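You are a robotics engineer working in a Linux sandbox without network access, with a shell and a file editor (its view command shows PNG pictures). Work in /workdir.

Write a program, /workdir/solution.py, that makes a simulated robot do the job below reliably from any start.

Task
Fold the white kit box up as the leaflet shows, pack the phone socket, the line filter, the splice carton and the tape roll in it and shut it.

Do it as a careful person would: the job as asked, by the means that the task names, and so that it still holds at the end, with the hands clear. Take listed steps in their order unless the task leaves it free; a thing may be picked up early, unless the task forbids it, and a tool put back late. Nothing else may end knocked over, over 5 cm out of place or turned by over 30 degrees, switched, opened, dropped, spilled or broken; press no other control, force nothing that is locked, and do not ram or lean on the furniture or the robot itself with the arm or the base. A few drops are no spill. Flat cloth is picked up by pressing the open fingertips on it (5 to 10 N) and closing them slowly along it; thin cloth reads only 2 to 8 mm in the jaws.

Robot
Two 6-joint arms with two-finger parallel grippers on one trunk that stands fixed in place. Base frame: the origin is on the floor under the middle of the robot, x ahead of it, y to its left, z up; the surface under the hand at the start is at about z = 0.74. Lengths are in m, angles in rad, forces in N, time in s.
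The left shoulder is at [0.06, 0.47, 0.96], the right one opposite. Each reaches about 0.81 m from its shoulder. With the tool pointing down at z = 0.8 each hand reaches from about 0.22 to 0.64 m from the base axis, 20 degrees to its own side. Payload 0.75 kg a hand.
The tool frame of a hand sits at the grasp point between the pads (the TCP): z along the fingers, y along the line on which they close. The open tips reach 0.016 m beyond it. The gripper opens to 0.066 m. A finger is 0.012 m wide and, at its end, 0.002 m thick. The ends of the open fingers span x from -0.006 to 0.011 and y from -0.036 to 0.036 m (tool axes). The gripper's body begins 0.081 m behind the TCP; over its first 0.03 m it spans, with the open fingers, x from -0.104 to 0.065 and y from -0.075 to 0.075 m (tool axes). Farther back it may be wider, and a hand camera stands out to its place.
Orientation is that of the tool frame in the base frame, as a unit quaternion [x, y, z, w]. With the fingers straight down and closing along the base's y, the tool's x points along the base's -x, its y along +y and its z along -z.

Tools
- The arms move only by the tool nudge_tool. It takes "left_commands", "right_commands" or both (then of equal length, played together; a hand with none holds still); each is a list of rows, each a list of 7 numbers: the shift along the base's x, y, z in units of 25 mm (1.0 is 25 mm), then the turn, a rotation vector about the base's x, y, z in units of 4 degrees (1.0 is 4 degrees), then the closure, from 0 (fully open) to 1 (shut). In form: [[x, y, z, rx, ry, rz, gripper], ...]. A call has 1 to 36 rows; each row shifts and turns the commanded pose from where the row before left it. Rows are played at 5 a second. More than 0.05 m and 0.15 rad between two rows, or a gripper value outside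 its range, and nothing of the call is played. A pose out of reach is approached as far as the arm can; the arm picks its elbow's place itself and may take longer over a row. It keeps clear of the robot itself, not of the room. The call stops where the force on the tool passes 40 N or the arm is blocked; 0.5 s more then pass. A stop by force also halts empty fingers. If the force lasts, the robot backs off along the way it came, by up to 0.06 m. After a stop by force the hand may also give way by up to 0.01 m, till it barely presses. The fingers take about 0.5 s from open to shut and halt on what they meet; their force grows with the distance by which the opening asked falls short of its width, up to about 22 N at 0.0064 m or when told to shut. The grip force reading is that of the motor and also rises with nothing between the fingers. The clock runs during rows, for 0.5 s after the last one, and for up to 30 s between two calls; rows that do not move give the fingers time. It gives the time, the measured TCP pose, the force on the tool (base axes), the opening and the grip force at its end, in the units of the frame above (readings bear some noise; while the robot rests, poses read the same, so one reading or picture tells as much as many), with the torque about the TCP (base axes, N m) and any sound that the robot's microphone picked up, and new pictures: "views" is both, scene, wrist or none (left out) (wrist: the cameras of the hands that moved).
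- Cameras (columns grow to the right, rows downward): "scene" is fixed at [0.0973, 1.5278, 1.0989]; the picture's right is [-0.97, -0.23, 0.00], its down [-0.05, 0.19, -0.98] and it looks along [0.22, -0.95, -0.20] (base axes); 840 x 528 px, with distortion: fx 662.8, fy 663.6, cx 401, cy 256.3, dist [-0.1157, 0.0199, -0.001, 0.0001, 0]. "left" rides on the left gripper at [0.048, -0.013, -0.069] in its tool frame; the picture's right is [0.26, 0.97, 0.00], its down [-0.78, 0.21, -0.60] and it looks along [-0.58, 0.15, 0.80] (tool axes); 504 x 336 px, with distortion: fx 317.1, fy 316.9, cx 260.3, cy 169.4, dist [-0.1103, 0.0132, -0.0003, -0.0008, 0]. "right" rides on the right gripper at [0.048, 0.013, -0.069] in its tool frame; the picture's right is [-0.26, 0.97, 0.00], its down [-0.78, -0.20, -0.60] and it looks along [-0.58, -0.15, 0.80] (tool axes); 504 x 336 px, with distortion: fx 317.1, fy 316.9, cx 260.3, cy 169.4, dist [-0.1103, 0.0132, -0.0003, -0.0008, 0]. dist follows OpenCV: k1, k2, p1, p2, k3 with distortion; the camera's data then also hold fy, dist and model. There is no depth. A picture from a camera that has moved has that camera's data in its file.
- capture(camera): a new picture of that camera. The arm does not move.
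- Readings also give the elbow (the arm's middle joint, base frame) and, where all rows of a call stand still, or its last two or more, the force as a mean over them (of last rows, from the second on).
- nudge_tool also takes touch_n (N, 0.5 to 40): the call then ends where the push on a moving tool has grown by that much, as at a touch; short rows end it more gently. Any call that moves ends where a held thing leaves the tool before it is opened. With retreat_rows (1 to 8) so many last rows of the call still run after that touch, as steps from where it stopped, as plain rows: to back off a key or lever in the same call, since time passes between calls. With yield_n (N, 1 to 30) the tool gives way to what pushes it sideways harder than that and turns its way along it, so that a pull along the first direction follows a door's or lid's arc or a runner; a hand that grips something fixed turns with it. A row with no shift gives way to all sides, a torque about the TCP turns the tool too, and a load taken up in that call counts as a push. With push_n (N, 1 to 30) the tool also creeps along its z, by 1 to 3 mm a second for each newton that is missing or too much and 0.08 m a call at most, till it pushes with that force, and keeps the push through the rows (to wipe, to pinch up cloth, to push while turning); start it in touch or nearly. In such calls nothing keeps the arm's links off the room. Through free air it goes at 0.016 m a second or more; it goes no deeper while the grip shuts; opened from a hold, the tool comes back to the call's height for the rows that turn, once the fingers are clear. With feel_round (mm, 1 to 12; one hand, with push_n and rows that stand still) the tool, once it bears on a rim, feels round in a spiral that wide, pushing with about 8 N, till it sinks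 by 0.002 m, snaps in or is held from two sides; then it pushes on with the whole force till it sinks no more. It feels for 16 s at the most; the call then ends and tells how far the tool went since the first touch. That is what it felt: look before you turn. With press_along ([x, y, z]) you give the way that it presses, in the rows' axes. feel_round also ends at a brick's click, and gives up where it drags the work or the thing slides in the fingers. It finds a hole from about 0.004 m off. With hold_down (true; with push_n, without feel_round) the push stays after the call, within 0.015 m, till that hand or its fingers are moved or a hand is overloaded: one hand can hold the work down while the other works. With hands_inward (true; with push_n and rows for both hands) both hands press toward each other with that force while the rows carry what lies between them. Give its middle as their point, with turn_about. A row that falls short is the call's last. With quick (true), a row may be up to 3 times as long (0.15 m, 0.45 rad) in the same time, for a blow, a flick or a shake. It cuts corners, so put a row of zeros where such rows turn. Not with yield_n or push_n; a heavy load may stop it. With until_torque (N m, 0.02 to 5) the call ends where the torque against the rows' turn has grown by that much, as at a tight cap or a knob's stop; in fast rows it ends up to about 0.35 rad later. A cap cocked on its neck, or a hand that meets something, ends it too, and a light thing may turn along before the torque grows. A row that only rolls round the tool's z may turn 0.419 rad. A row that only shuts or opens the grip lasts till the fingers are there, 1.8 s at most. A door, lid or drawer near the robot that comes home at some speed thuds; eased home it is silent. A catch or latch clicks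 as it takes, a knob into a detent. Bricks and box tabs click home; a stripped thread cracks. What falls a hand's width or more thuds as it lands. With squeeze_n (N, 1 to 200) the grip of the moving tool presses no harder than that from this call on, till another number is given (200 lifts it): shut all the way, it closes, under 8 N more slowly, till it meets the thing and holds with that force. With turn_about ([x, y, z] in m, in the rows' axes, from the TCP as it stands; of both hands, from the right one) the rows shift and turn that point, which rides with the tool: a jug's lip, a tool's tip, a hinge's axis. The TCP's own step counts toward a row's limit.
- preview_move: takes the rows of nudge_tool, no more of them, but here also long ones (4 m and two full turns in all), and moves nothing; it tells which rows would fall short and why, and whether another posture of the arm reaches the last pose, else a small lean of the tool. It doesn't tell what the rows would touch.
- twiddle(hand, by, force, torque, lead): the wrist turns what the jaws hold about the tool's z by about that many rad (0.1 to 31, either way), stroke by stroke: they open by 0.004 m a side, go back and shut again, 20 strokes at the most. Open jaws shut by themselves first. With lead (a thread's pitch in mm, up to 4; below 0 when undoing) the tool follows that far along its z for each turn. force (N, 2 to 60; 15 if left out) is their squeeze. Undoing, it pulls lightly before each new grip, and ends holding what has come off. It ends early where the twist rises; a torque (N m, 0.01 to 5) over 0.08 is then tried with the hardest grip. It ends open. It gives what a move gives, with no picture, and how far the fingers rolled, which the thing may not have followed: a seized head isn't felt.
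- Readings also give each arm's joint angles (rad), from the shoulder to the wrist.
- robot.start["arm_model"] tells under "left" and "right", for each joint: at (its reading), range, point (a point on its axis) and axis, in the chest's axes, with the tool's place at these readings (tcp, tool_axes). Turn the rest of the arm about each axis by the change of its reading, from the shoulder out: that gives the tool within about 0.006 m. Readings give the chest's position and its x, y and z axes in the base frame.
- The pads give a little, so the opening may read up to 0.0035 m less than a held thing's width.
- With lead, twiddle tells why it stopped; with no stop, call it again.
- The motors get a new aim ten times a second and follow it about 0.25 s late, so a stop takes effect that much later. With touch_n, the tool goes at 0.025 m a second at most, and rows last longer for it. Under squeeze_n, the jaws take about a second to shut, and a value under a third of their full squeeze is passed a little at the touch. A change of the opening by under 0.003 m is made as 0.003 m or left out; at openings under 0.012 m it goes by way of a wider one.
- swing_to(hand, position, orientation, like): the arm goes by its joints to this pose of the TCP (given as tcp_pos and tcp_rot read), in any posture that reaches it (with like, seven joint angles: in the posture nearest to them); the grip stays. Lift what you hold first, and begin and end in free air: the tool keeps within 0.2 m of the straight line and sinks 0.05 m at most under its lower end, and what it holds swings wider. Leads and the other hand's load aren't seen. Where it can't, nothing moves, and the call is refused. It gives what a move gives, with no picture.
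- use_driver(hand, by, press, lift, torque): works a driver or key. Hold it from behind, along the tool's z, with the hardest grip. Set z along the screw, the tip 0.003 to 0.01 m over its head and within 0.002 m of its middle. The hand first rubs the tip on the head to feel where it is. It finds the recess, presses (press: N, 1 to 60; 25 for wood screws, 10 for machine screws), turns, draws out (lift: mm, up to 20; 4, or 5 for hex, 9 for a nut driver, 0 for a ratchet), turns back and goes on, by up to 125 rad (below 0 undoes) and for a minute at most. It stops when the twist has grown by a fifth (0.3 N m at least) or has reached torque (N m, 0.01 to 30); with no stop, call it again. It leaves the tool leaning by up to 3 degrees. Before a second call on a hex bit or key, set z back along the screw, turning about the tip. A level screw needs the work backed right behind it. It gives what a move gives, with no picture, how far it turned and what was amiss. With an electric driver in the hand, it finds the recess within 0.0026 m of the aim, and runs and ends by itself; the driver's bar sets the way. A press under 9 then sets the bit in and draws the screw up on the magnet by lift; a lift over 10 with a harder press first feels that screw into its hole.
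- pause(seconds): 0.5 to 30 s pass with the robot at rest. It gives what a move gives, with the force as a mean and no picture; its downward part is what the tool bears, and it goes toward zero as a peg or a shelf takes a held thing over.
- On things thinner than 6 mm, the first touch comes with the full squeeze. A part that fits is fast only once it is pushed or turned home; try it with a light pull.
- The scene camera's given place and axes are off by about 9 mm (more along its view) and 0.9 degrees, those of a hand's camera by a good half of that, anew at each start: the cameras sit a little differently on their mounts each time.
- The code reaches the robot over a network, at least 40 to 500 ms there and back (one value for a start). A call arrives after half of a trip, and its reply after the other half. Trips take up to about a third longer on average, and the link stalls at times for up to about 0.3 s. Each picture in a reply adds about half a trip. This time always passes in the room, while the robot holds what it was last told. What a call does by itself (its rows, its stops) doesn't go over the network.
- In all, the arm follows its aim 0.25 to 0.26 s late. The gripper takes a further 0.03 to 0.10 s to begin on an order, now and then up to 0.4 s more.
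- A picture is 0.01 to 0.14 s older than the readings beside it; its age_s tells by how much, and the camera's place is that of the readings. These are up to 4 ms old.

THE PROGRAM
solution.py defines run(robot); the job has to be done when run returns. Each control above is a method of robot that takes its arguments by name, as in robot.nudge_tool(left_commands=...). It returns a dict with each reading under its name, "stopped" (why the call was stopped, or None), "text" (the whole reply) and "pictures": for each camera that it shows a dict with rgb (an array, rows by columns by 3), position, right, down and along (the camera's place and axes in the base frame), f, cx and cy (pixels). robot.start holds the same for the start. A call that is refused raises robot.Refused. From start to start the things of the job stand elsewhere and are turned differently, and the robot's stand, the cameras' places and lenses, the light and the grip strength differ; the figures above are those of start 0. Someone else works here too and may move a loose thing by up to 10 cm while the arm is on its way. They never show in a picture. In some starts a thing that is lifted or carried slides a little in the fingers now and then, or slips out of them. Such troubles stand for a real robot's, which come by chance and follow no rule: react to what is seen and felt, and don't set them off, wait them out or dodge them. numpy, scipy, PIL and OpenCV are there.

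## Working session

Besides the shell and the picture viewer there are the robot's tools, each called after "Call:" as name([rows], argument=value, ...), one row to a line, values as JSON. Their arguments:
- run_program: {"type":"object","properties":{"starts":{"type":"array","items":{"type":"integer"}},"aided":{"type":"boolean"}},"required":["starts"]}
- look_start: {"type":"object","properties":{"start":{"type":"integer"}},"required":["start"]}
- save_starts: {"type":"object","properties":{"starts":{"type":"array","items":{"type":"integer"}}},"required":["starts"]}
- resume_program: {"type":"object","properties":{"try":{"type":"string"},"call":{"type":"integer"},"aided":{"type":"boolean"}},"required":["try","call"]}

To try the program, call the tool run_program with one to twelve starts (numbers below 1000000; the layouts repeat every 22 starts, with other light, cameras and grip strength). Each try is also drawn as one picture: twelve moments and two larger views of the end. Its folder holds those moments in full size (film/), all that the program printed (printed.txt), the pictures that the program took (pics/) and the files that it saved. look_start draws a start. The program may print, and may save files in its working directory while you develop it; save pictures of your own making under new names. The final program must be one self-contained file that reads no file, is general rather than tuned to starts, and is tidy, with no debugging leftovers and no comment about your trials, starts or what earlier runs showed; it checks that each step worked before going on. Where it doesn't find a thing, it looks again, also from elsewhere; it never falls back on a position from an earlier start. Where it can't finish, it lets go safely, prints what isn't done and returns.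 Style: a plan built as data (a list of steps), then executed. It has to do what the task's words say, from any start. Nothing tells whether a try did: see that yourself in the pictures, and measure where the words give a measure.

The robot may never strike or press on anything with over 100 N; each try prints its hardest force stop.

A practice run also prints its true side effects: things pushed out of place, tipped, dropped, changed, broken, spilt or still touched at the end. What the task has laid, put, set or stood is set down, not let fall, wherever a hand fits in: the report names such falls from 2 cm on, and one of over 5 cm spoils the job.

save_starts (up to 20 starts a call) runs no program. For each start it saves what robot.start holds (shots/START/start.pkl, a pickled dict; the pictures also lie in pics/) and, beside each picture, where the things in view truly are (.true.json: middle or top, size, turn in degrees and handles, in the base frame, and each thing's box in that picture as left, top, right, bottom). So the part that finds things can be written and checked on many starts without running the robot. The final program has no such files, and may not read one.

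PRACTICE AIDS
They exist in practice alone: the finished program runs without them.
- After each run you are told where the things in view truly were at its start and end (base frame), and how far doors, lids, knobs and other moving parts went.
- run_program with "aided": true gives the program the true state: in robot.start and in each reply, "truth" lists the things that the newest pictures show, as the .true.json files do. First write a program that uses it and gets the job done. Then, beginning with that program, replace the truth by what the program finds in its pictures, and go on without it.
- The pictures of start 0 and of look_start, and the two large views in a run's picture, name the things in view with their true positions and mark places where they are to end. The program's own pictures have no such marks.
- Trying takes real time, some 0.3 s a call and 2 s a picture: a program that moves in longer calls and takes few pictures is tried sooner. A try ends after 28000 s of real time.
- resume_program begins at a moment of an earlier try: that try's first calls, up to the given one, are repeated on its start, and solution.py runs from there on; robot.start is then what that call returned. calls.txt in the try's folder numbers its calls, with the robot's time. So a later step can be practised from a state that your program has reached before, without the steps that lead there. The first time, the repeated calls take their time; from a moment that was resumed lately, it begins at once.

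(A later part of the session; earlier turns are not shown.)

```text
truly, at the start (base frame, m): white kit box middle [0.35, 0.159, 0.741], turned 11.0 degrees; phone socket middle [0.456, -0.096, 0.752], turned -75.0 degrees; white kit box inside top [0.35, 0.16, 0.742], turned 11.0 degrees; line filter middle [0.557, -0.015, 0.751], turned 107.0 degrees; splice carton middle [0.31, -0.12, 0.752], turned 74.0 degrees; tape roll middle [0.549, -0.149, 0.749], turned -177.0 degrees; white kit box inner wall middle [0.385, -0.015, 0.741], turned to -0.0 degrees (shut 90.0, open 0.0); white kit box wall top middle [0.38, 0.012, 0.741], turned to -0.0 degrees (shut 90.0, open 0.0); white kit box left front ear middle [0.26, 0.017, 0.741], turned to -0.0 degrees (shut 90.0, open 0.0); white kit box left side middle [0.235, 0.136, 0.741], turned to 0.0 degrees (shut 90.0, open 0.0); white kit box front wall middle [0.374, 0.04, 0.741], turned to -0.0 degrees (shut 90.0, open 0.0); white kit box back wall middle [0.326, 0.277, 0.741], turned to -0.0 degrees (shut 90.0, open 0.0); white kit box left back ear middle [0.212, 0.253, 0.741], turned to 0.0 degrees (shut 90.0, open 0.0); white kit box right side middle [0.465, 0.182, 0.741], turned to 0.0 degrees (shut 90.0, open 0.0); white kit box right back ear middle [0.441, 0.299, 0.741], turned to 0.0 degrees (shut 90.0, open 0.0); white kit box right front ear middle [0.489, 0.062, 0.741], turned to -0.0 degrees (shut 90.0, open 0.0)
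truly, at the end (base frame, m): white kit box middle [0.387, 0.145, 0.741], turned 1.0 degrees; phone socket middle [0.475, 0.61, 0.752], turned -62.0 degrees; white kit box inside top [0.387, 0.146, 0.742], turned 1.0 degrees; line filter middle [0.427, 0.697, 0.751], turned 121.0 degrees; tape roll middle [0.549, -0.149, 0.749], turned -177.0 degrees; white kit box inner wall middle [0.39, -0.033, 0.741], turned to -0.1 degrees (shut 90.0, open 0.0); white kit box wall top middle [0.389, -0.005, 0.741], turned to -0.0 degrees (shut 90.0, open 0.0); white kit box front wall middle [0.389, 0.024, 0.741], turned to 0.1 degrees (shut 90.0, open 0.0); white kit box right front ear middle [0.487, 0.025, 0.766], turned to -3.9 degrees (shut 90.0, open 0.0); white kit box left front ear middle [0.29, 0.021, 0.766], turned to -0.7 degrees (shut 90.0, open 0.0); white kit box right side middle [0.483, 0.146, 0.767], turned to 78.6 degrees (shut 90.0, open 0.0); white kit box left side middle [0.288, 0.143, 0.766], turned to 73.3 degrees (shut 90.0, open 0.0); white kit box back wall middle [0.385, 0.265, 0.741], turned to -0.3 degrees (shut 90.0, open 0.0); white kit box right back ear middle [0.483, 0.266, 0.766], turned to -3.9 degrees (shut 90.0, open 0.0); white kit box left back ear middle [0.286, 0.263, 0.766], turned to -0.9 degrees (shut 90.0, open 0.0); kit box leaflet middle [0.744, 0.171, 0.873], turned -90.0 degrees
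truly, parts that move: white kit box inner wall turns from 90 (shut) to 0 (open) degrees: -0 at the start, -0.1 to -0 on the way, -0.1 at the end; white kit box wall top turns from 90 (shut) to 0 (open) degrees: -0 at the start, -0.2 to -0 on the way, -0 at the end; white kit box left front ear turns from 90 (shut) to 0 (open) degrees: -0 at the start, -7.7 to 0.2 on the way, -0.7 at the end; white kit box left side turns from 90 (shut) to 0 (open) degrees: 0 at the start, 0 to 141.7 on the way, 73.3 at the end; white kit box front wall turns from 90 (shut) to 0 (open) degrees: -0 at the start, -0 to 0.6 on the way, 0.1 at the end; white kit box back wall turns from 90 (shut) to 0 (open) degrees: -0 at the start, -0.6 to 0.2 on the way, -0.3 at the end; white kit box left back ear turns from 90 (shut) to 0 (open) degrees: 0 at the start, -7.7 to 0.2 on the way, -0.9 at the end; white kit box right side turns from 90 (shut) to 0 (open) degrees: 0 at the start, 0 to 144.2 on the way, 78.6 at the end
inner wall's edge raised: the left hand does not reach [400. -17. 779.]
inner wall's edge raised: the left hand does not reach [400. -18. 779.]

start 126: the program ran to its end; ended at 971 s after 333 calls; force stops 0; side effects: none; picture: runs/064_start126/film.png
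truly, at the start (base frame, m): white kit box middle [0.352, 0.08, 0.741], turned 5.0 degrees; phone socket middle [0.306, -0.151, 0.753], turned 6.0 degrees; white kit box inside top [0.352, 0.082, 0.742], turned 5.0 degrees; line filter middle [0.616, 0.094, 0.751], turned -132.0 degrees; splice carton middle [0.478, -0.124, 0.754], turned 129.0 degrees; tape roll middle [0.663, -0.128, 0.749], turned 175.0 degrees; white kit box back wall middle [0.341, 0.201, 0.741], turned to 0.0 degrees (shut 90.0, open 0.0); white kit box left side middle [0.236, 0.07, 0.741], turned to -0.0 degrees (shut 90.0, open 0.0); white kit box left back ear middle [0.225, 0.189, 0.741], turned to 0.0 degrees (shut 90.0, open 0.0); white kit box inner wall middle [0.368, -0.096, 0.741], turned to -0.0 degrees (shut 90.0, open 0.0); white kit box right side middle [0.469, 0.091, 0.741], turned to 0.0 degrees (shut 90.0, open 0.0); white kit box wall top middle [0.366, -0.068, 0.741], turned to -0.0 degrees (shut 90.0, open 0.0); white kit box right back ear middle [0.457, 0.21, 0.741], turned to 0.0 degrees (shut 90.0, open 0.0); white kit box front wall middle [0.363, -0.04, 0.741], turned to 0.0 degrees (shut 90.0, open 0.0); white kit box left front ear middle [0.247, -0.051, 0.741], turned to -0.0 degrees (shut 90.0, open 0.0); white kit box lid middle [0.331, 0.317, 0.741], turned to 0.0 degrees (shut 90.0, open 0.0)
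truly, at the end (base frame, m): white kit box middle [0.385, 0.152, 0.741], turned 2.0 degrees; phone socket middle [0.305, -0.148, 0.752], turned 9.0 degrees; white kit box inside top [0.385, 0.153, 0.742], turned 2.0 degrees; line filter middle [0.616, 0.094, 0.751], turned -132.0 degrees; splice carton middle [0.466, 0.609, 0.752], turned 121.0 degrees; tape roll middle [0.663, -0.128, 0.749], turned 175.0 degrees; white kit box inner wall middle [0.391, -0.025, 0.741], turned to -0.0 degrees (shut 90.0, open 0.0); white kit box wall top middle [0.39, 0.003, 0.741], turned to -0.0 degrees (shut 90.0, open 0.0); white kit box front wall middle [0.389, 0.031, 0.741], turned to 0.1 degrees (shut 90.0, open 0.0); white kit box right front ear middle [0.485, 0.033, 0.766], turned to -0.1 degrees (shut 90.0, open 0.0); white kit box left front ear middle [0.29, 0.027, 0.766], turned to -5.8 degrees (shut 90.0, open 0.0); white kit box right side middle [0.482, 0.155, 0.767], turned to 77.5 degrees (shut 90.0, open 0.0); white kit box left side middle [0.289, 0.148, 0.767], turned to 78.5 degrees (shut 90.0, open 0.0); white kit box back wall middle [0.381, 0.272, 0.741], turned to -0.2 degrees (shut 90.0, open 0.0); white kit box right back ear middle [0.478, 0.275, 0.766], turned to -0.0 degrees (shut 90.0, open 0.0); white kit box left back ear middle [0.282, 0.268, 0.766], turned to -5.8 degrees (shut 90.0, open 0.0)
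truly, parts that move: white kit box back wall turns from 90 (shut) to 0 (open) degrees: 0 at the start, -0.2 to 0.3 on the way, -0.2 at the end; white kit box left side turns from 90 (shut) to 0 (open) degrees: -0 at the start, -0 to 147.8 on the way, 78.5 at the end; white kit box left back ear turns from 90 (shut) to 0 (open) degrees: 0 at the start, -21.3 to 0.2 on the way, -5.8 at the end; white kit box inner wall turns from 90 (shut) to 0 (open) degrees: -0 at the start, -0.1 to -0 on the way, -0 at the end; white kit box right side turns from 90 (shut) to 0 (open) degrees: 0 at the start, 0 to 144.9 on the way, 77.5 at the end; white kit box wall top turns from 90 (shut) to 0 (open) degrees: -0 at the start, -0.1 to -0 on the way, -0 at the end; white kit box right back ear turns from 90 (shut) to 0 (open) degrees: 0 at the start, -13.9 to 0.3 on the way, -0 at the end; white kit box front wall turns from 90 (shut) to 0 (open) degrees: 0 at the start, 0 to 0.4 on the way, 0.1 at the end
inner wall's edge raised: the left hand does not reach [390. -25. 761.]
inner wall's edge raised: the left hand does not reach [390. -25. 761.]

start 116: the program ran to its end; ended at 1783 s after 626 calls; force stops 0; side effects: none; picture: runs/064_start116/film.png
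truly, at the start (base frame, m): white kit box middle [0.453, 0.129, 0.741], turned 18.0 degrees; phone socket middle [0.299, -0.13, 0.752], turned 124.0 degrees; white kit box inside top [0.452, 0.13, 0.742], turned 18.0 degrees; line filter middle [0.373, -0.137, 0.751], turned -89.0 degrees; splice carton middle [0.46, -0.155, 0.752], turned 2.0 degrees; tape roll middle [0.632, -0.13, 0.749], turned 70.0 degrees; white kit box left side middle [0.341, 0.092, 0.741], turned to 0.0 degrees (shut 90.0, open 0.0); white kit box left front ear middle [0.38, -0.023, 0.741], turned to -0.0 degrees (shut 90.0, open 0.0); white kit box left back ear middle [0.304, 0.206, 0.741], turned to 0.0 degrees (shut 90.0, open 0.0); white kit box inner wall middle [0.508, -0.039, 0.741], turned to -0.0 degrees (shut 90.0, open 0.0); white kit box back wall middle [0.415, 0.243, 0.741], turned to -0.0 degrees (shut 90.0, open 0.0); white kit box front wall middle [0.49, 0.014, 0.741], turned to -0.0 degrees (shut 90.0, open 0.0); white kit box wall top middle [0.499, -0.013, 0.741], turned to -0.0 degrees (shut 90.0, open 0.0); white kit box right side middle [0.564, 0.166, 0.741], turned to 0.0 degrees (shut 90.0, open 0.0); white kit box left lid wing middle [0.274, 0.324, 0.741], turned to 0.0 degrees (shut 90.0, open 0.0); white kit box right back ear middle [0.526, 0.279, 0.741], turned to 0.0 degrees (shut 90.0, open 0.0)
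truly, at the end (base frame, m): white kit box inside top [0.384, 0.125, 0.742], turned -1.0 degrees; white kit box back wall middle [0.386, 0.22, 0.767], turned to 88.1 degrees (shut 90.0, open 0.0); white kit box lid middle [0.384, 0.13, 0.79], turned to 93.8 degrees (shut 90.0, open 0.0); white kit box left lid wing middle [0.296, 0.128, 0.769], turned to 89.8 degrees (shut 90.0, open 0.0); white kit box left side middle [0.293, 0.126, 0.767], turned to 89.8 degrees (shut 90.0, open 0.0); white kit box right lid wing middle [0.471, 0.125, 0.769], turned to 91.8 degrees (shut 90.0, open 0.0); white kit box right side middle [0.474, 0.123, 0.767], turned to 90.9 degrees (shut 90.0, open 0.0); white kit box wall top middle [0.382, 0.032, 0.793], turned to 96.2 degrees (shut 90.0, open 0.0); white kit box lid flap middle [0.382, 0.038, 0.765], turned to 86.1 degrees (shut 90.0, open 0.0); white kit box inner wall middle [0.382, 0.035, 0.767], turned to 83.0 degrees (shut 90.0, open 0.0); white kit box front wall middle [0.382, 0.029, 0.767], turned to 89.5 degrees (shut 90.0, open 0.0)
truly, parts that move: white kit box left side turns from 90 (shut) to 0 (open) degrees: 0 at the start, 0 to 147.6 on the way, 89.8 at the end; white kit box left front ear turns from 90 (shut) to 0 (open) degrees: -0 at the start, -21.3 to 133.6 on the way, 89.6 at the end; white kit box left back ear turns from 90 (shut) to 0 (open) degrees: 0 at the start, -21.2 to 137.6 on the way, 89.5 at the end; white kit box inner wall turns from 90 (shut) to 0 (open) degrees: -0 at the start, -0 to 107.1 on the way, 83 at the end; white kit box back wall turns from 90 (shut) to 0 (open) degrees: -0 at the start, -1.7 to 90.5 on the way, 88.1 at the end; white kit box front wall turns from 90 (shut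) to 0 (open) degrees: -0 at the start, -0.1 to 93.5 on the way, 89.5 at the end; white kit box wall top turns from 90 (shut) to 0 (open) degrees: -0 at the start, -0.1 to 101.7 on the way, 96.2 at the end; white kit box right side turns from 90 (shut) to 0 (open) degrees: 0 at the start, 0 to 144.4 on the way, 90.9 at the end
way clear for the blank: the line filter is not held as planned
The box is folded, packed and shut.

start 118: the program ran to its end; ended at 1648 s after 529 calls; force stops 0; side effects: none; picture: runs/064_start118/film.png
truly, at the start (base frame, m): white kit box middle [0.468, 0.29, 0.741], turned -3.0 degrees; phone socket middle [0.363, -0.011, 0.752], turned -46.0 degrees; white kit box inside top [0.468, 0.291, 0.742], turned -3.0 degrees; line filter middle [0.476, -0.036, 0.751], turned 80.0 degrees; splice carton middle [0.377, -0.099, 0.752], turned -19.0 degrees; tape roll middle [0.56, -0.002, 0.749], turned -177.0 degrees; white kit box left front ear middle [0.346, 0.174, 0.741], turned to 0.0 degrees (shut 90.0, open 0.0); white kit box left side middle [0.351, 0.295, 0.741], turned to -0.0 degrees (shut 90.0, open 0.0); white kit box front wall middle [0.463, 0.169, 0.741], turned to 0.0 degrees (shut 90.0, open 0.0); white kit box wall top middle [0.462, 0.141, 0.741], turned to -0.0 degrees (shut 90.0, open 0.0); white kit box inner wall middle [0.46, 0.113, 0.741], turned to -0.0 degrees (shut 90.0, open 0.0); white kit box left back ear middle [0.357, 0.415, 0.741], turned to -0.0 degrees (shut 90.0, open 0.0); white kit box right front ear middle [0.579, 0.163, 0.741], turned to 0.0 degrees (shut 90.0, open 0.0); white kit box back wall middle [0.474, 0.41, 0.741], turned to -0.1 degrees (shut 90.0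, open 0.0); white kit box right side middle [0.585, 0.285, 0.741], turned to -0.0 degrees (shut 90.0, open 0.0); white kit box right back ear middle [0.59, 0.404, 0.741], turned to -0.0 degrees (shut 90.0, open 0.0)
truly, at the end (base frame, m): white kit box back wall middle [0.375, 0.22, 0.767], turned to 88.4 degrees (shut 90.0, open 0.0); white kit box lid middle [0.377, 0.129, 0.79], turned to 93.4 degrees (shut 90.0, open 0.0); white kit box left lid wing middle [0.289, 0.124, 0.769], turned to 89.1 degrees (shut 90.0, open 0.0); white kit box left side middle [0.286, 0.122, 0.767], turned to 90.8 degrees (shut 90.0, open 0.0); white kit box right lid wing middle [0.462, 0.128, 0.769], turned to 95.5 degrees (shut 90.0, open 0.0); white kit box right side middle [0.468, 0.126, 0.767], turned to 90.8 degrees (shut 90.0, open 0.0); white kit box wall top middle [0.379, 0.032, 0.793], turned to 95.5 degrees (shut 90.0, open 0.0); white kit box lid flap middle [0.379, 0.038, 0.765], turned to 86.6 degrees (shut 90.0, open 0.0); white kit box inner wall middle [0.379, 0.035, 0.767], turned to 83.6 degrees (shut 90.0, open 0.0)
truly, parts that move: white kit box left front ear turns from 90 (shut) to 0 (open) degrees: 0 at the start, -10.5 to 134.8 on the way, 89.6 at the end; white kit box left side turns from 90 (shut) to 0 (open) degrees: -0 at the start, -0 to 142.3 on the way, 90.8 at the end; white kit box front wall turns from 90 (shut) to 0 (open) degrees: 0 at the start, -0.1 to 94 on the way, 89.5 at the end; white kit box wall top turns from 90 (shut) to 0 (open) degrees: -0 at the start, -0.2 to 101.8 on the way, 95.5 at the end; white kit box inner wall turns from 90 (shut) to 0 (open) degrees: -0 at the start, -0.2 to 106.2 on the way, 83.6 at the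 end; white kit box left back ear turns from 90 (shut) to 0 (open) degrees: -0 at the start, -10.4 to 138.5 on the way, 89.6 at the end; white kit box right front ear turns from 90 (shut) to 0 (open) degrees: 0 at the start, -19.3 to 138.9 on the way, 89.6 at the end; white kit box back wall turns from 90 (shut) to 0 (open) degrees: -0.1 at the start, -1.8 to 90.5 on the way, 88.4 at the end
way clear for the blank: the line filter is not held as planned
The box is folded, packed and shut.

start 120: the program ran to its end; ended at 815 s after 270 calls; force stops 0; side effects: none; picture: runs/064_start120/film.png
truly, at the start (base frame, m): white kit box middle [0.467, 0.276, 0.741], turned -24.0 degrees; phone socket middle [0.385, -0.071, 0.752], turned 0.0 degrees; white kit box inside top [0.467, 0.277, 0.742], turned -24.0 degrees; line filter middle [0.298, 0.017, 0.751], turned 160.0 degrees; splice carton middle [0.576, -0.058, 0.752], turned -45.0 degrees; tape roll middle [0.487, -0.157, 0.749], turned 109.0 degrees; white kit box left side middle [0.36, 0.323, 0.741], turned to -0.0 degrees (shut 90.0, open 0.0); white kit box left front ear middle [0.311, 0.212, 0.741], turned to 0.0 degrees (shut 90.0, open 0.0); white kit box front wall middle [0.418, 0.166, 0.741], turned to 0.0 degrees (shut 90.0, open 0.0); white kit box wall top middle [0.407, 0.14, 0.741], turned to -0.0 degrees (shut 90.0, open 0.0); white kit box inner wall middle [0.396, 0.114, 0.741], turned to -0.0 degrees (shut 90.0, open 0.0); white kit box left back ear middle [0.408, 0.433, 0.741], turned to -0.0 degrees (shut 90.0, open 0.0); white kit box back wall middle [0.516, 0.387, 0.741], turned to -0.1 degrees (shut 90.0, open 0.0); white kit box right side middle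 [0.574, 0.229, 0.741], turned to -0.0 degrees (shut 90.0, open 0.0); white kit box right front ear middle [0.525, 0.118, 0.741], turned to 0.0 degrees (shut 90.0, open 0.0); white kit box right back ear middle [0.622, 0.339, 0.741], turned to -0.0 degrees (shut 90.0, open 0.0)
truly, at the end (base frame, m): white kit box middle [0.405, 0.161, 0.741], turned 1.0 degrees; phone socket middle [0.369, 0.637, 0.752], turned 0.0 degrees; white kit box inside top [0.405, 0.162, 0.742], turned 1.0 degrees; line filter middle [0.463, 0.673, 0.751], turned 149.0 degrees; splice carton middle [0.576, -0.058, 0.752], turned -45.0 degrees; tape roll middle [0.487, -0.157, 0.749], turned 109.0 degrees; white kit box inner wall middle [0.407, -0.016, 0.741], turned to -0.0 degrees (shut 90.0, open 0.0); white kit box wall top middle [0.407, 0.012, 0.741], turned to -0.0 degrees (shut 90.0, open 0.0); white kit box front wall middle [0.407, 0.04, 0.741], turned to 0.1 degrees (shut 90.0, open 0.0); white kit box right front ear middle [0.505, 0.04, 0.766], turned to -6.2 degrees (shut 90.0, open 0.0); white kit box left front ear middle [0.307, 0.038, 0.766], turned to -6.4 degrees (shut 90.0, open 0.0); white kit box right side middle [0.501, 0.162, 0.767], turned to 79.8 degrees (shut 90.0, open 0.0); white kit box left side middle [0.309, 0.16, 0.767], turned to 78.9 degrees (shut 90.0, open 0.0); white kit box back wall middle [0.404, 0.281, 0.741], turned to -0.2 degrees (shut 90.0, open 0.0); white kit box right back ear middle [0.502, 0.281, 0.766], turned to -6.2 degrees (shut 90.0, open 0.0); white kit box left back ear middle [0.305, 0.279, 0.766], turned to -6.4 degrees (shut 90.0, open 0.0)
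truly, parts that move: white kit box left side turns from 90 (shut) to 0 (open) degrees: -0 at the start, -0 to 148.1 on the way, 78.9 at the end; white kit box left front ear turns from 90 (shut) to 0 (open) degrees: 0 at the start, -22.3 to 0 on the way, -6.4 at the end; white kit box front wall turns from 90 (shut) to 0 (open) degrees: 0 at the start, 0 to 0.3 on the way, 0.1 at the end; white kit box wall top turns from 90 (shut) to 0 (open) degrees: -0 at the start, -0.1 to -0 on the way, -0 at the end; white kit box inner wall turns from 90 (shut) to 0 (open) degrees: -0 at the start, -0 to -0 on the way, -0 at the end; white kit box left back ear turns from 90 (shut) to 0 (open) degrees: -0 at the start, -22.3 to 0.1 on the way, -6.4 at the end; white kit box back wall turns from 90 (shut) to 0 (open) degrees: -0.1 at the start, -0.3 to 0.7 on the way, -0.2 at the end; white kit box right side turns from 90 (shut) to 0 (open) degrees: -0 at the start, -0 to 147.7 on the way, 79.8 at the end
inner wall's edge raised: the left hand does not reach [410. -13. 761.]
inner wall's edge raised: the left hand does not reach [410. -12. 761.]

start 112: the program ran to its end; ended at 1762 s after 623 calls; force stops 0; side effects: none; picture: runs/064_start112/film.png
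truly, at the start (base frame, m): white kit box middle [0.411, 0.174, 0.741], turned 37.0 degrees; phone socket middle [0.328, -0.153, 0.752], turned -175.0 degrees; white kit box inside top [0.41, 0.175, 0.742], turned 37.0 degrees; line filter middle [0.454, -0.099, 0.751], turned 161.0 degrees; splice carton middle [0.603, -0.187, 0.752], turned -37.0 degrees; tape roll middle [0.553, -0.097, 0.749], turned -158.0 degrees; white kit box left side middle [0.317, 0.104, 0.741], turned to 0.0 degrees (shut 90.0, open 0.0); white kit box left front ear middle [0.389, 0.007, 0.741], turned to -0.0 degrees (shut 90.0, open 0.0); white kit box left back ear middle [0.246, 0.201, 0.741], turned to 0.0 degrees (shut 90.0, open 0.0); white kit box front wall middle [0.483, 0.077, 0.741], turned to -0.0 degrees (shut 90.0, open 0.0); white kit box back wall middle [0.339, 0.271, 0.741], turned to -0.0 degrees (shut 90.0, open 0.0); white kit box wall top middle [0.5, 0.054, 0.741], turned to -0.0 degrees (shut 90.0, open 0.0); white kit box inner wall middle [0.516, 0.032, 0.741], turned to -0.0 degrees (shut 90.0, open 0.0); white kit box right side middle [0.505, 0.244, 0.741], turned to -0.0 degrees (shut 90.0, open 0.0); white kit box right front ear middle [0.577, 0.146, 0.741], turned to -0.0 degrees (shut 90.0, open 0.0); white kit box right back ear middle [0.433, 0.34, 0.741], turned to 0.0 degrees (shut 90.0, open 0.0)
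truly, at the end (base frame, m): white kit box middle [0.389, 0.132, 0.741], turned -1.0 degrees; phone socket middle [0.41, 0.084, 0.754], turned 175.0 degrees; white kit box inside top [0.389, 0.133, 0.742], turned -1.0 degrees; line filter middle [0.346, 0.1, 0.753], turned 178.0 degrees; splice carton middle [0.432, 0.157, 0.754], turned -1.0 degrees; tape roll middle [0.354, 0.162, 0.751], turned 151.0 degrees; white kit box lid flap middle [0.391, 0.384, 0.924], turned to 65.9 degrees (shut 90.0, open 0.0); white kit box left lid wing middle [0.3, 0.319, 0.854], turned to 82.1 degrees (shut 90.0, open 0.0); white kit box lid middle [0.39, 0.331, 0.837], turned to 14.4 degrees (shut 90.0, open 0.0); white kit box right lid wing middle [0.477, 0.318, 0.854], turned to 92.8 degrees (shut 90.0, open 0.0); white kit box left back ear middle [0.326, 0.226, 0.767], turned to 86.7 degrees (shut 90.0, open 0.0); white kit box back wall middle [0.39, 0.248, 0.755], turned to 33.3 degrees (shut 90.0, open 0.0); white kit box right back ear middle [0.452, 0.225, 0.766], turned to 87.5 degrees (shut 90.0, open 0.0); white kit box left side middle [0.297, 0.133, 0.767], turned to 89.8 degrees (shut 90.0, open 0.0); white kit box right side middle [0.479, 0.131, 0.767], turned to 90.6 degrees (shut 90.0, open 0.0); white kit box wall top middle [0.388, 0.039, 0.793], turned to 95.9 degrees (shut 90.0, open 0.0)
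truly, parts that move: white kit box left side turns from 90 (shut) to 0 (open) degrees: 0 at the start, 0 to 147.8 on the way, 89.8 at the end; white kit box left front ear turns from 90 (shut) to 0 (open) degrees: -0 at the start, -21.4 to 134.7 on the way, 89.6 at the end; white kit box left back ear turns from 90 (shut) to 0 (open) degrees: 0 at the start, -21.3 to 134.4 on the way, 86.7 at the end; white kit box front wall turns from 90 (shut) to 0 (open) degrees: -0 at the start, -0.1 to 93.4 on the way, 89.5 at the end; white kit box back wall turns from 90 (shut) to 0 (open) degrees: -0 at the start, -0.9 to 91.3 on the way, 33.3 at the end; white kit box wall top turns from 90 (shut) to 0 (open) degrees: -0 at the start, -0 to 102.3 on the way, 95.9 at the end; white kit box inner wall turns from 90 (shut) to 0 (open) degrees: -0 at the start, -0 to 103.8 on the way, 83.3 at the end; white kit box right side turns from 90 (shut) to 0 (open) degrees: -0 at the start, -0 to 146.5 on the way, 90.6 at the end
inner wall rolled and its tabs home: the inner wall sits on the ears
inner wall rolled and its tabs home: the inner wall sits on the ears
lid shut: a move was stopped: stopped in row 2 (left hand): the arm was blocked (hand on something outside); the commanded pose is now the measured one
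lid shut: the left camera has no view of [388. 165. 742.]
lid shut: the left camera has no view of [388. 165. 742.]

start 113: the program ran to its end; ended at 1539 s after 515 calls; force stops 0; side effects: none; picture: runs/064_start113/film.png
truly, at the start (base frame, m): white kit box middle [0.48, 0.017, 0.741], turned 5.0 degrees; phone socket middle [0.362, -0.23, 0.752], turned -29.0 degrees; white kit box inside top [0.48, 0.018, 0.742], turned 5.0 degrees; line filter middle [0.44, -0.242, 0.751], turned -89.0 degrees; splice carton middle [0.613, -0.266, 0.752], turned -68.0 degrees; tape roll middle [0.515, -0.204, 0.751], turned 107.0 degrees; white kit box left side middle [0.364, 0.006, 0.741], turned to -0.0 degrees (shut 90.0, open 0.0); white kit box left back ear middle [0.354, 0.126, 0.741], turned to 0.0 degrees (shut 90.0, open 0.0); white kit box back wall middle [0.47, 0.137, 0.741], turned to 0.0 degrees (shut 90.0, open 0.0); white kit box left front ear middle [0.374, -0.115, 0.741], turned to -0.0 degrees (shut 90.0, open 0.0); white kit box left lid wing middle [0.351, 0.248, 0.741], turned to 0.0 degrees (shut 90.0, open 0.0); white kit box inner wall middle [0.496, -0.16, 0.741], turned to 0.0 degrees (shut 90.0, open 0.0); white kit box wall top middle [0.493, -0.132, 0.741], turned to -0.0 degrees (shut 90.0, open 0.0); white kit box front wall middle [0.491, -0.104, 0.741], turned to 0.0 degrees (shut 90.0, open 0.0); white kit box lid middle [0.46, 0.253, 0.741], turned to 0.0 degrees (shut 90.0, open 0.0); white kit box right side middle [0.597, 0.027, 0.741], turned to 0.0 degrees (shut 90.0, open 0.0)
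truly, at the end (base frame, m): white kit box inside top [0.381, 0.118, 0.742], turned 1.0 degrees; white kit box back wall middle [0.38, 0.212, 0.767], turned to 87.8 degrees (shut 90.0, open 0.0); white kit box lid middle [0.381, 0.122, 0.79], turned to 94.1 degrees (shut 90.0, open 0.0); white kit box left lid wing middle [0.293, 0.118, 0.769], turned to 89.5 degrees (shut 90.0, open 0.0); white kit box left side middle [0.29, 0.116, 0.767], turned to 90.9 degrees (shut 90.0, open 0.0); white kit box right lid wing middle [0.468, 0.12, 0.769], turned to 90.0 degrees (shut 90.0, open 0.0); white kit box right side middle [0.472, 0.118, 0.767], turned to 90.9 degrees (shut 90.0, open 0.0); white kit box wall top middle [0.382, 0.024, 0.793], turned to 89.8 degrees (shut 90.0, open 0.0); white kit box lid flap middle [0.382, 0.031, 0.765], turned to 85.8 degrees (shut 90.0, open 0.0); white kit box inner wall middle [0.382, 0.027, 0.767], turned to 89.4 degrees (shut 90.0, open 0.0)
truly, parts that move: white kit box left side turns from 90 (shut) to 0 (open) degrees: -0 at the start, -0 to 149 on the way, 90.9 at the end; white kit box left back ear turns from 90 (shut) to 0 (open) degrees: 0 at the start, -24 to 140.4 on the way, 89.5 at the end; white kit box back wall turns from 90 (shut) to 0 (open) degrees: 0 at the start, -0.8 to 90.5 on the way, 87.8 at the end; white kit box left front ear turns from 90 (shut) to 0 (open) degrees: -0 at the start, -24.1 to 133 on the way, 89.6 at the end; white kit box left lid wing turns from 90 (shut) to 0 (open) degrees: 0 at the start, 0 to 166.5 on the way, 89.5 at the end; white kit box inner wall turns from 90 (shut) to 0 (open) degrees: 0 at the start, -0.2 to 106 on the way, 89.4 at the end; white kit box wall top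 turns from 90 (shut) to 0 (open) degrees: -0 at the start, -0.1 to 101.5 on the way, 89.8 at the end; white kit box front wall turns from 90 (shut) to 0 (open) degrees: 0 at the start, -0.1 to 92.7 on the way, 89.5 at the end
The box is folded, packed and shut.

start 117: the program ran to its end; ended at 660 s after 162 calls; force stops 0; side effects: kit box right dust is still touched; kit box left dust is still touched; picture: runs/064_start117/film.png
truly, at the start (base frame, m): white kit box middle [0.514, 0.222, 0.741], turned -15.0 degrees; phone socket middle [0.405, -0.055, 0.752], turned -1.0 degrees; white kit box inside top [0.514, 0.223, 0.742], turned -15.0 degrees; line filter middle [0.351, 0.026, 0.751], turned -33.0 degrees; splice carton middle [0.514, -0.051, 0.752], turned -98.0 degrees; tape roll middle [0.598, -0.104, 0.749], turned 145.0 degrees; white kit box left side middle [0.401, 0.253, 0.741], turned to -0.0 degrees (shut 90.0, open 0.0); white kit box left front ear middle [0.369, 0.136, 0.741], turned to 0.0 degrees (shut 90.0, open 0.0); white kit box left back ear middle [0.433, 0.369, 0.741], turned to -0.0 degrees (shut 90.0, open 0.0); white kit box front wall middle [0.482, 0.106, 0.741], turned to 0.0 degrees (shut 90.0, open 0.0); white kit box wall top middle [0.474, 0.078, 0.741], turned to -0.0 degrees (shut 90.0, open 0.0); white kit box inner wall middle [0.467, 0.051, 0.741], turned to -0.0 degrees (shut 90.0, open 0.0); white kit box back wall middle [0.546, 0.338, 0.741], turned to -0.1 degrees (shut 90.0, open 0.0); white kit box right side middle [0.627, 0.191, 0.741], turned to -0.0 degrees (shut 90.0, open 0.0); white kit box right front ear middle [0.594, 0.074, 0.741], turned to 0.0 degrees (shut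 90.0, open 0.0); white kit box left lid wing middle [0.473, 0.484, 0.741], turned to 0.0 degrees (shut 90.0, open 0.0)
truly, at the end (base frame, m): white kit box middle [0.336, 0.089, 0.807], turned 81.0 degrees; phone socket middle [0.458, 0.64, 0.752], turned 1.0 degrees; white kit box inside top [0.335, 0.09, 0.808], turned 81.0 degrees; line filter middle [0.352, 0.639, 0.751], turned -31.0 degrees; splice carton middle [0.396, 0.728, 0.752], turned -97.0 degrees; tape roll middle [0.598, -0.104, 0.749], turned 145.0 degrees; white kit box right back ear middle [0.246, 0.219, 0.86], turned to 0.1 degrees (shut 90.0, open 0.0); white kit box right side middle [0.357, 0.202, 0.817], turned to 24.8 degrees (shut 90.0, open 0.0); white kit box right lid wing middle [0.12, 0.233, 0.835], turned to -0.6 degrees (shut 90.0, open 0.0); white kit box back wall middle [0.223, 0.107, 0.838], turned to -26.3 degrees (shut 90.0, open 0.0); white kit box lid middle [0.107, 0.125, 0.835], turned to 4.9 degrees (shut 90.0, open 0.0); white kit box right front ear middle [0.469, 0.184, 0.773], turned to 0.1 degrees (shut 90.0, open 0.0); white kit box left back ear middle [0.218, 0.006, 0.872], turned to -0.5 degrees (shut 90.0, open 0.0); white kit box lid flap middle [-0.004, 0.142, 0.835], turned to 1.3 degrees (shut 90.0, open 0.0); white kit box front wall middle [0.447, 0.072, 0.764], turned to 1.5 degrees (shut 90.0, open 0.0); white kit box left side middle [0.329, -0.011, 0.829], turned to 68.8 degrees (shut 90.0, open 0.0)
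truly, parts that move: white kit box left side turns from 90 (shut) to 0 (open) degrees: -0 at the start, -0 to 132.8 on the way, 68.8 at the end; white kit box left front ear turns from 90 (shut) to 0 (open) degrees: 0 at the start, -1.2 to 0.3 on the way, -0.3 at the end; white kit box left back ear turns from 90 (shut) to 0 (open) degrees: -0 at the start, -1.2 to 0.2 on the way, -0.5 at the end; white kit box front wall turns from 90 (shut) to 0 (open) degrees: 0 at the start, -0.1 to 1.5 on the way, 1.5 at the end; white kit box wall top turns from 90 (shut) to 0 (open) degrees: -0 at the start, -0.2 to 2.5 on the way, 2.5 at the end; white kit box inner wall turns from 90 (shut) to 0 (open) degrees: -0 at the start, -0.1 to 2.3 on the way, 2.3 at the end; white kit box back wall turns from 90 (shut) to 0 (open) degrees: -0.1 at the start, -114.9 to 13.7 on the way, -26.3 at the end; white kit box right side turns from 90 (shut) to 0 (open) degrees: -0 at the start, -0 to 56.4 on the way, 24.8 at the end
right side up: the box is not to be made out
right side up: the box is not to be made out

start 131: the program ran to its end; ended at 1826 s after 595 calls; force stops 1, the hardest at 40 N; side effects: none; picture: runs/064_start131/film.png
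truly, at the start (base frame, m): white kit box middle [0.435, 0.016, 0.741], turned -16.0 degrees; phone socket middle [0.378, -0.263, 0.752], turned -141.0 degrees; white kit box inside top [0.436, 0.017, 0.742], turned -16.0 degrees; line filter middle [0.631, -0.226, 0.751], turned 150.0 degrees; splice carton middle [0.48, -0.278, 0.752], turned -98.0 degrees; tape roll middle [0.644, -0.137, 0.749], turned -65.0 degrees; white kit box left side middle [0.323, 0.049, 0.741], turned to 0.0 degrees (shut 90.0, open 0.0); white kit box left front ear middle [0.289, -0.068, 0.741], turned to -0.0 degrees (shut 90.0, open 0.0); white kit box front wall middle [0.402, -0.1, 0.741], turned to -0.0 degrees (shut 90.0, open 0.0); white kit box left back ear middle [0.357, 0.164, 0.741], turned to 0.0 degrees (shut 90.0, open 0.0); white kit box wall top middle [0.394, -0.127, 0.741], turned to -0.0 degrees (shut 90.0, open 0.0); white kit box back wall middle [0.469, 0.132, 0.741], turned to -0.0 degrees (shut 90.0, open 0.0); white kit box inner wall middle [0.386, -0.154, 0.741], turned to -0.0 degrees (shut 90.0, open 0.0); white kit box right side middle [0.548, -0.017, 0.741], turned to 0.0 degrees (shut 90.0, open 0.0); white kit box right front ear middle [0.514, -0.133, 0.741], turned to -0.0 degrees (shut 90.0, open 0.0); white kit box right back ear middle [0.581, 0.099, 0.741], turned to 0.0 degrees (shut 90.0, open 0.0)
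truly, at the end (base frame, m): white kit box middle [0.388, 0.136, 0.741], turned 0.0 degrees; phone socket middle [0.416, 0.09, 0.754], turned -89.0 degrees; white kit box inside top [0.388, 0.138, 0.742], turned 0.0 degrees; line filter middle [0.346, 0.106, 0.753], turned -179.0 degrees; splice carton middle [0.427, 0.165, 0.754], turned -180.0 degrees; tape roll middle [0.351, 0.167, 0.751], turned -35.0 degrees; white kit box lid flap middle [0.386, 0.395, 0.921], turned to 60.1 degrees (shut 90.0, open 0.0); white kit box left lid wing middle [0.297, 0.325, 0.851], turned to 83.3 degrees (shut 90.0, open 0.0); white kit box lid middle [0.387, 0.338, 0.834], turned to 14.1 degrees (shut 90.0, open 0.0); white kit box right lid wing middle [0.474, 0.326, 0.852], turned to 92.2 degrees (shut 90.0, open 0.0); white kit box left back ear middle [0.324, 0.229, 0.767], turned to 87.5 degrees (shut 90.0, open 0.0); white kit box back wall middle [0.387, 0.253, 0.755], turned to 32.1 degrees (shut 90.0, open 0.0); white kit box right back ear middle [0.45, 0.23, 0.767], turned to 88.6 degrees (shut 90.0, open 0.0); white kit box left side middle [0.297, 0.136, 0.767], turned to 90.0 degrees (shut 90.0, open 0.0); white kit box right side middle [0.479, 0.137, 0.767], turned to 90.3 degrees (shut 90.0, open 0.0); white kit box wall top middle [0.388, 0.044, 0.793], turned to 89.7 degrees (shut 90.0, open 0.0)
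truly, parts that move: white kit box left side turns from 90 (shut) to 0 (open) degrees: 0 at the start, 0 to 146 on the way, 90 at the end; white kit box left front ear turns from 90 (shut) to 0 (open) degrees: -0 at the start, -18.1 to 135.1 on the way, 89.6 at the end; white kit box front wall turns from 90 (shut) to 0 (open) degrees: -0 at the start, -0.1 to 94 on the way, 89.5 at the end; white kit box left back ear turns from 90 (shut) to 0 (open) degrees: 0 at the start, -18.1 to 143.4 on the way, 87.5 at the end; white kit box wall top turns from 90 (shut) to 0 (open) degrees: -0 at the start, -0.1 to 98 on the way, 89.7 at the end; white kit box back wall turns from 90 (shut) to 0 (open) degrees: -0 at the start, -2.2 to 91.2 on the way, 32.1 at the end; white kit box inner wall turns from 90 (shut) to 0 (open) degrees: -0 at the start, -0.1 to 107.8 on the way, 89.5 at the end; white kit box right side turns from 90 (shut) to 0 (open) degrees: 0 at the start, 0 to 141.7 on the way, 90.3 at the end
inner wall rolled and its tabs home: a move was stopped: stopped in row 2 (left hand): the force on the tool passed its limit at 40 N (the readings are from after the stop); the commanded pose is now the measured one
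inner wall rolled and its tabs home: a move was stopped: out of reach
lid shut: a move was stopped: stopped in row 2 (left hand): the arm was blocked (hand on something outside); the commanded pose is now the measured one
lid shut: the left camera has no view of [388. 165. 742.]
lid shut: the left camera has no view of [388. 165. 742.]
```

```bash
cd /workdir && cat src/c_setup.py && cat src/g_plan.py
```

```text
# ---------------------------------------------------------------- keeping track

# Where to look for the things, in this order (base frame).
LOOKOUTS = [(420, -90), (560, -130), (420, -240), (560, 30), (320, 20), (600, -270), (660, -100), (600, 220), (300, 220), (420, 300),
            (600, 450), (420, 660), (400, 780)]
CLEARLY = .55    # the score from which a thing counts as seen
INSIDE = 82      # how far from the floor's middle a thing may reach, clear of the wings and the flap


def cells(points):
    """The indices of the grid's cells under these points."""
    index = np.round((np.asarray(points)[..., :2] - GRID[0, 0, :2]) / 3).astype(int)
    return tuple(np.clip(index, 0, np.array(GRID.shape[:2]) - 1).T)


def heights_of(points):
    """How high these points stand over the bench in and beside each cell of the grid."""
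    heights = np.zeros(GRID.shape[:2], np.float32)
    np.maximum.at(heights, cells(points), points[:, 2] - BENCH)
    return cv2.dilate(heights, square(3))


def distance_from(mask):
    return 3 * cv2.distanceTransform(np.uint8(~mask), cv2.DIST_L2, 5)


def hand_points(width):
    """Points on the fingers and just ahead of the camera and the gripper's body, in tool axes."""
    fingers = [(x, s * (width / 2 + y), TIP[2] - d) for s in (1, -1) for d in range(0, 72, 4)
               for x in (-1.6 - .37 * d, TIP[0], 8.1 + .2 * d) for y in (RECESS * d, TIP_THICKNESS + .44 * d)]
    camera = [(x, y, -60) for x in (35, 50, 65) for y in range(-30, 31, 10)]
    return np.array(fingers + camera + [(x, y, -75) for x in range(-104, 66, 13) for y in range(-75, 76, 15)], float)


def headroom(heights, points):
    return (points[:, 2] - BENCH - heights[cells(points)]).min()


class Job:
    """The robot, its cameras, and what is known of the box, the things and the bench."""

    def __init__(self, robot):
        self.rig = Rig(robot, self.obstacles)
        self.left, self.right = self.rig.left, self.rig.right
        self.cameras = {arm: Camera(self.rig, arm) for arm in (self.left, self.right)}
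        self.box, self.stirred, self.unsure = None, False, {}
        self.items, self.lost, self.bench_end = {}, {}, np.inf
        self.bare, self.searched = np.zeros((2, *GRID.shape[:2]), bool)
        self.attempt, self.troubles = 0, 0

    def other(self, arm):
        return self.right if arm is self.left else self.left

    def calibrated(self):
        return [arm for arm, camera in self.cameras.items() if camera.hidden is not None]

    def heights(self, without=None):
        return heights_of(np.concatenate([self.box.points()] + [item.points() for name, item in self.items.items() if name != without]))

    def obstacles(self):
        """A function that tells how far a hand at some pose keeps over the box and the things."""
        heights, hand = cv2.dilate(self.heights(), square(11)) if self.box else np.zeros(GRID.shape[:2]), hand_points(OPEN)
        return lambda T: headroom(heights, carry(T, hand))

    def park(self, arm):
        T = placed([300, 400 * arm.side, 1000], DOWN)
        if arm.adrift or norm((arm.true_pose(arm.aim) - T)[:3, 3]) > 40:
            self.rig.travel(arm, T, squeeze_n=FULL_SQUEEZE)

    def withdraw(self):
        """Ease off, let go, and take both hands up and away."""
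        self.stirred = True
        for arm in (self.right, self.left):
            T = arm.true_pose()
            if arm.adrift:
                arm.width = arm.opening
            if carry(T, TIP)[2] < BENCH + 170:
                back = T @ pose(-EZ * 70)
                for via in (Via(T, min(arm.opening + 12 * (arm.squeeze > 3), OPEN), EZ * 0, 3), back, pose(EZ * 60) @ back):
                    with suppress(Trouble):
                        self.rig.move(arm, via, may_stop=True, squeeze_n=FULL_SQUEEZE)
        for arm in (self.right, self.left):
            with suppress(Trouble):
                self.park(arm)

    def touch(self, *panels, between=(-4, 104)):
        """Note that the box and these panels are about to move."""
        self.stirred = True
        self.unsure.update(dict.fromkeys(panels, between))

    def assume(self, angles):
        self.box = self.box.but(angles=angles)

    def picture_from(self, arm, T):
        self.park(self.other(arm))
        self.rig.travel(arm, T, OPEN, views="wrist", squeeze_n=FULL_SQUEEZE)
        picture = self.cameras[arm].take()
        self.bare |= bare_bench(picture)
        return picture

    def view(self, arm, point, extent, distance, cost, tried=()):
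        """A picture of the surroundings of a point, from the pose that costs least with the way to it."""
        camera, floor = self.cameras[arm], max(self.box.points()[:, 2].max(), BENCH + 60) + 60
        options = camera.viewpoints(pose(point), (extent, extent), (distance - 40, distance + 40), floor, 50)
        if not options:
            raise Trouble(f"the {arm.name} camera has no view of {np.round(point)}")
        way = lambda q, start: np.abs((q - start) * [1, 1, 1, .7, .7, .6]).max()
        q = min(options, key=lambda q: cost(camera.pose_at(q)) + .25 * way(q, arm.aim) + sum(way(q, other) < .45 for other in tried))
        return self.picture_from(arm, arm.true_pose(q))

    def view_box(self, boxes, pictures, distance):
        """One more picture of the box, the one that adds most to these, whichever of the boxes is true."""
        freedoms, last = [Freedom(box, self.unsure) for box in boxes], self.cameras[self.left].last
        known = [sum(free.promise(picture) for picture in pictures) for free in freedoms]
        cost = lambda T: np.mean([free.doubts(had + free.promise(last, T)).sum() for free, had in zip(freedoms, known)])
        placements = boxes[0].placements()
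        middles = [carry(placements[name], FACES[name].mean(0)) for name in self.unsure if distance < 400]
        point = np.mean(middles * 2 + [carry(boxes[0].frame, EY * 30)], 0)
        return self.view(self.left, point, 70, distance, cost, [picture.q for picture in pictures])

    def look(self):
        """Find the box and the panels that were touched since the last look, from as many sides as it takes."""
        pictures, boxes, distance = [], [self.box], 290
        for round_ in range(7 * self.stirred):
            pictures = pictures[-2:] + [self.view_box(boxes, pictures[-2:], distance)]
            standing = {name: (angle - 9, angle + 9) for name, angle in self.box.angles.items() if angle > 30 and name not in ROLLED}
            fit = locate_box(pictures, self.box, {**standing, **self.unsure} if round_ > 2 else self.unsure)
            surprising = any(abs(fit.box.angles[name] - self.box.angles[name]) > 25 for name in self.unsure)
            if fit.share > .86 - .04 * round_ and fit.doubt < 1.1 + .4 * round_ and (round_ or not surprising):
                self.box, self.unsure, self.stirred = fit.box, {}, False
                return
            distance = 290 if fit.share > .6 else 420
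            if fit.share > .6:
                self.box = Box(fit.box.x, fit.box.y, fit.box.yaw, self.box.angles)
            boxes = [self.box] + [fit.box] * int(fit.share > .6)
        if self.stirred:
            raise Trouble("the box is not to be made out")

    def angle(self, *panels):
        """How far these panels are folded in all, after a new look if one is due."""
        self.look()
        return sum(self.box.angles[name] for name in panels)

    def note_item(self, picture, name):
        item, score = find_item(picture, name, self.items.get(name))
        if score > CLEARLY:
            self.items[name], self.bench_end = item, min(self.bench_end, item.y)
            self.lost.pop(name, None)
            self.bare |= distance_from(heights_of(item.points()) > 0) < 10
        return score > CLEARLY

    def survey(self, x, y):
        """Look down at this part of the bench with the nearer camera and note the things there."""
        point = np.array([x, y, BENCH])
        arm = min(self.calibrated(), key=lambda arm: norm(arm.shoulder - point))
        picture = self.view(arm, point, 20, 330, lambda T: 3 * T[2, 2])
        for name in [name for name in SIZES if name not in self.items]:
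            self.note_item(picture, name)
        pixels = picture.project(GRID + EZ * BENCH)
        self.searched |= distance_from(~picture.shows(pixels) | (sample(picture.fingers, pixels) > 0)) > 30

    def lose(self, name, point):
        """Note that a thing is no longer known to be anywhere, but may be near this point."""
        self.items.pop(name, None)
        self.lost[name] = point[:2]

    def packed(self, name):
        return name in self.items and (np.abs(carry(inv(self.box.frame), self.items[name].points())[:, :2]) < INSIDE + 4).all()

    def find(self, name):
        """The thing where it was last seen or put; if that isn't known, look for it all over the bench."""
        near = [self.lost[name] + offset for offset in ([0, 0], [50, -50], [-40, 50])] if name in self.lost else []
        for x, y in near + LOOKOUTS + [(self.box.x, self.box.y)]:
            if name not in self.items:
                with suppress(Trouble):
                    self.survey(x, y)
        if name not in self.items:
            raise Trouble(f"the {name} is not to be seen")
        return self.items[name]


def find_blank(job):
    """Look down from high up, and from other places if need be, till the blank's outline fits."""
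    camera = job.cameras[job.left]
    for x, y, distance in [(420, 230, 470), (420, 120, 430), (420, 350, 430), (470, 230, 400)]:
        T = camera.aim([x, y, CARD_TOP], distance, turn(EY, 12) @ turn(EZ, -15) @ DOWN)
        job.rig.travel(job.left, T, OPEN, views="wrist")
        picture = camera.take()
        guesses = [search_box([picture], Box(x, y - 60, yaw), 204, 20, 12) for yaw in (-40, 0, 40, 80)]
        box = max(guesses, key=lambda guess: guess[1])[0]
        if camera.add_view(picture, box, 24):
            return camera.adjust(box, True)
    raise Trouble("the blank is not to be seen")


def calibrate(job, hand, views):
    """Calibrate an arm and its camera on the blank. The left one finds the blank and so sets the frame for both."""
    rig, arm = job.rig, job.rig.arms[hand]
    camera, sets_frame = job.cameras[arm], arm is job.left
    camera.forget()
    if not sets_frame:
        job.look()
    job.park(job.other(arm))
    box = find_blank(job) if sets_frame else job.box
    for q in camera.plan_views(box, views):
        rig.travel(arm, arm.true_pose(q), OPEN, views="wrist")
        if camera.add_view(camera.take(), box, 60 if len(camera.views) < 4 else 18):
            box = camera.adjust(box, sets_frame)
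    if len(camera.views) < views * .6:
        raise Trouble(f"the {hand} camera saw the blank too seldom")
    camera.find_fingers()
    box = camera.adjust(box, sets_frame)
    job.box = box = camera.align(box, placed([290, 200, CARD_TOP], leaning(EX))) if sets_frame else box
    for picture, _, _ in camera.views:
        picture.pose = camera.pose_at(picture.q)
        job.bare |= bare_bench(picture)
    job.bare |= heights_of(box.points()) > 0
    job.touch()
    job.look()
    return norm((job.box.frame - box.frame)[:3, 3]) < 5


# ---------------------------------------------------------------- the plan

# A step's function checks whether its goal is reached and returns True if so; else it makes one attempt.
Step = namedtuple("Step", "goal work arguments attempts", defaults=((), 5))

PLAN = [
    Step("blank found and left hand calibrated", calibrate, ("left", 13), 3),
    Step("way clear for the blank", make_room, (), 10),
    Step("left side up", crease, ("left side", 62, 146, None), 14),
    Step("blank in the middle", bring_to, (CREASING_PLACE,)),
    Step("right hand calibrated", calibrate, ("right", 8), 3),
    Step("things found", all_found, (), 2),
    Step("room to fold", make_room, (), 10),
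    Step("right side up", crease, ("right side", 75, 152), 16),
    Step("left side upright", crease, ("left side", 75, 152), 8),
    Step("left wing up", crease, ("left lid wing", 84, 174), 16),
    Step("right wing up", crease, ("right lid wing", 84, 174), 16),
    Step("flap up", crease, ("lid flap", 60, 129), 16),
    Step("inner wall's edge raised", crease, ("inner wall", 6.5, 0), 12),
    Step("box in both hands' reach", bring_to, (FOLDING_PLACE,)),
    Step("right front ear in", front_ear_in, ("right",)),
    Step("left front ear in", front_ear_in, ("left",)),
    Step("front wall up", front_wall_up, (), 8),
    Step("inner wall creased", inner_wall_creased),
    Step("inner wall rolled and its tabs home", inner_wall_rolled, (), 8),
    Step("back ears in", back_ears_in),
    Step("back wall and lid up", back_wall_up),
    *[Step(f"{name} packed", pack, (name,), 12) for name in SIZES],
    Step("lid still up", lid_still_up),
    Step("lid shut", lid_shut, (), 7),
]


def reach(job, step):
    """Work at a step till its own check finds it done. Returns whether it did."""
    job.troubles = 0
    for job.attempt in range(step.attempts):
        try:
            if step.work(job, *step.arguments):
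                return True
        except Trouble as trouble:
            print(f"{step.goal}: {trouble}")
            job.troubles += 1
            job.withdraw()
    return False


def run(robot):
    job = Job(robot)
    steps = list(PLAN)
    while steps and reach(job, steps[0]):
        steps.pop(0)
    job.withdraw()
    print("Not done: " + "; ".join(step.goal for step in steps) if steps else "The box is folded, packed and shut.")
```

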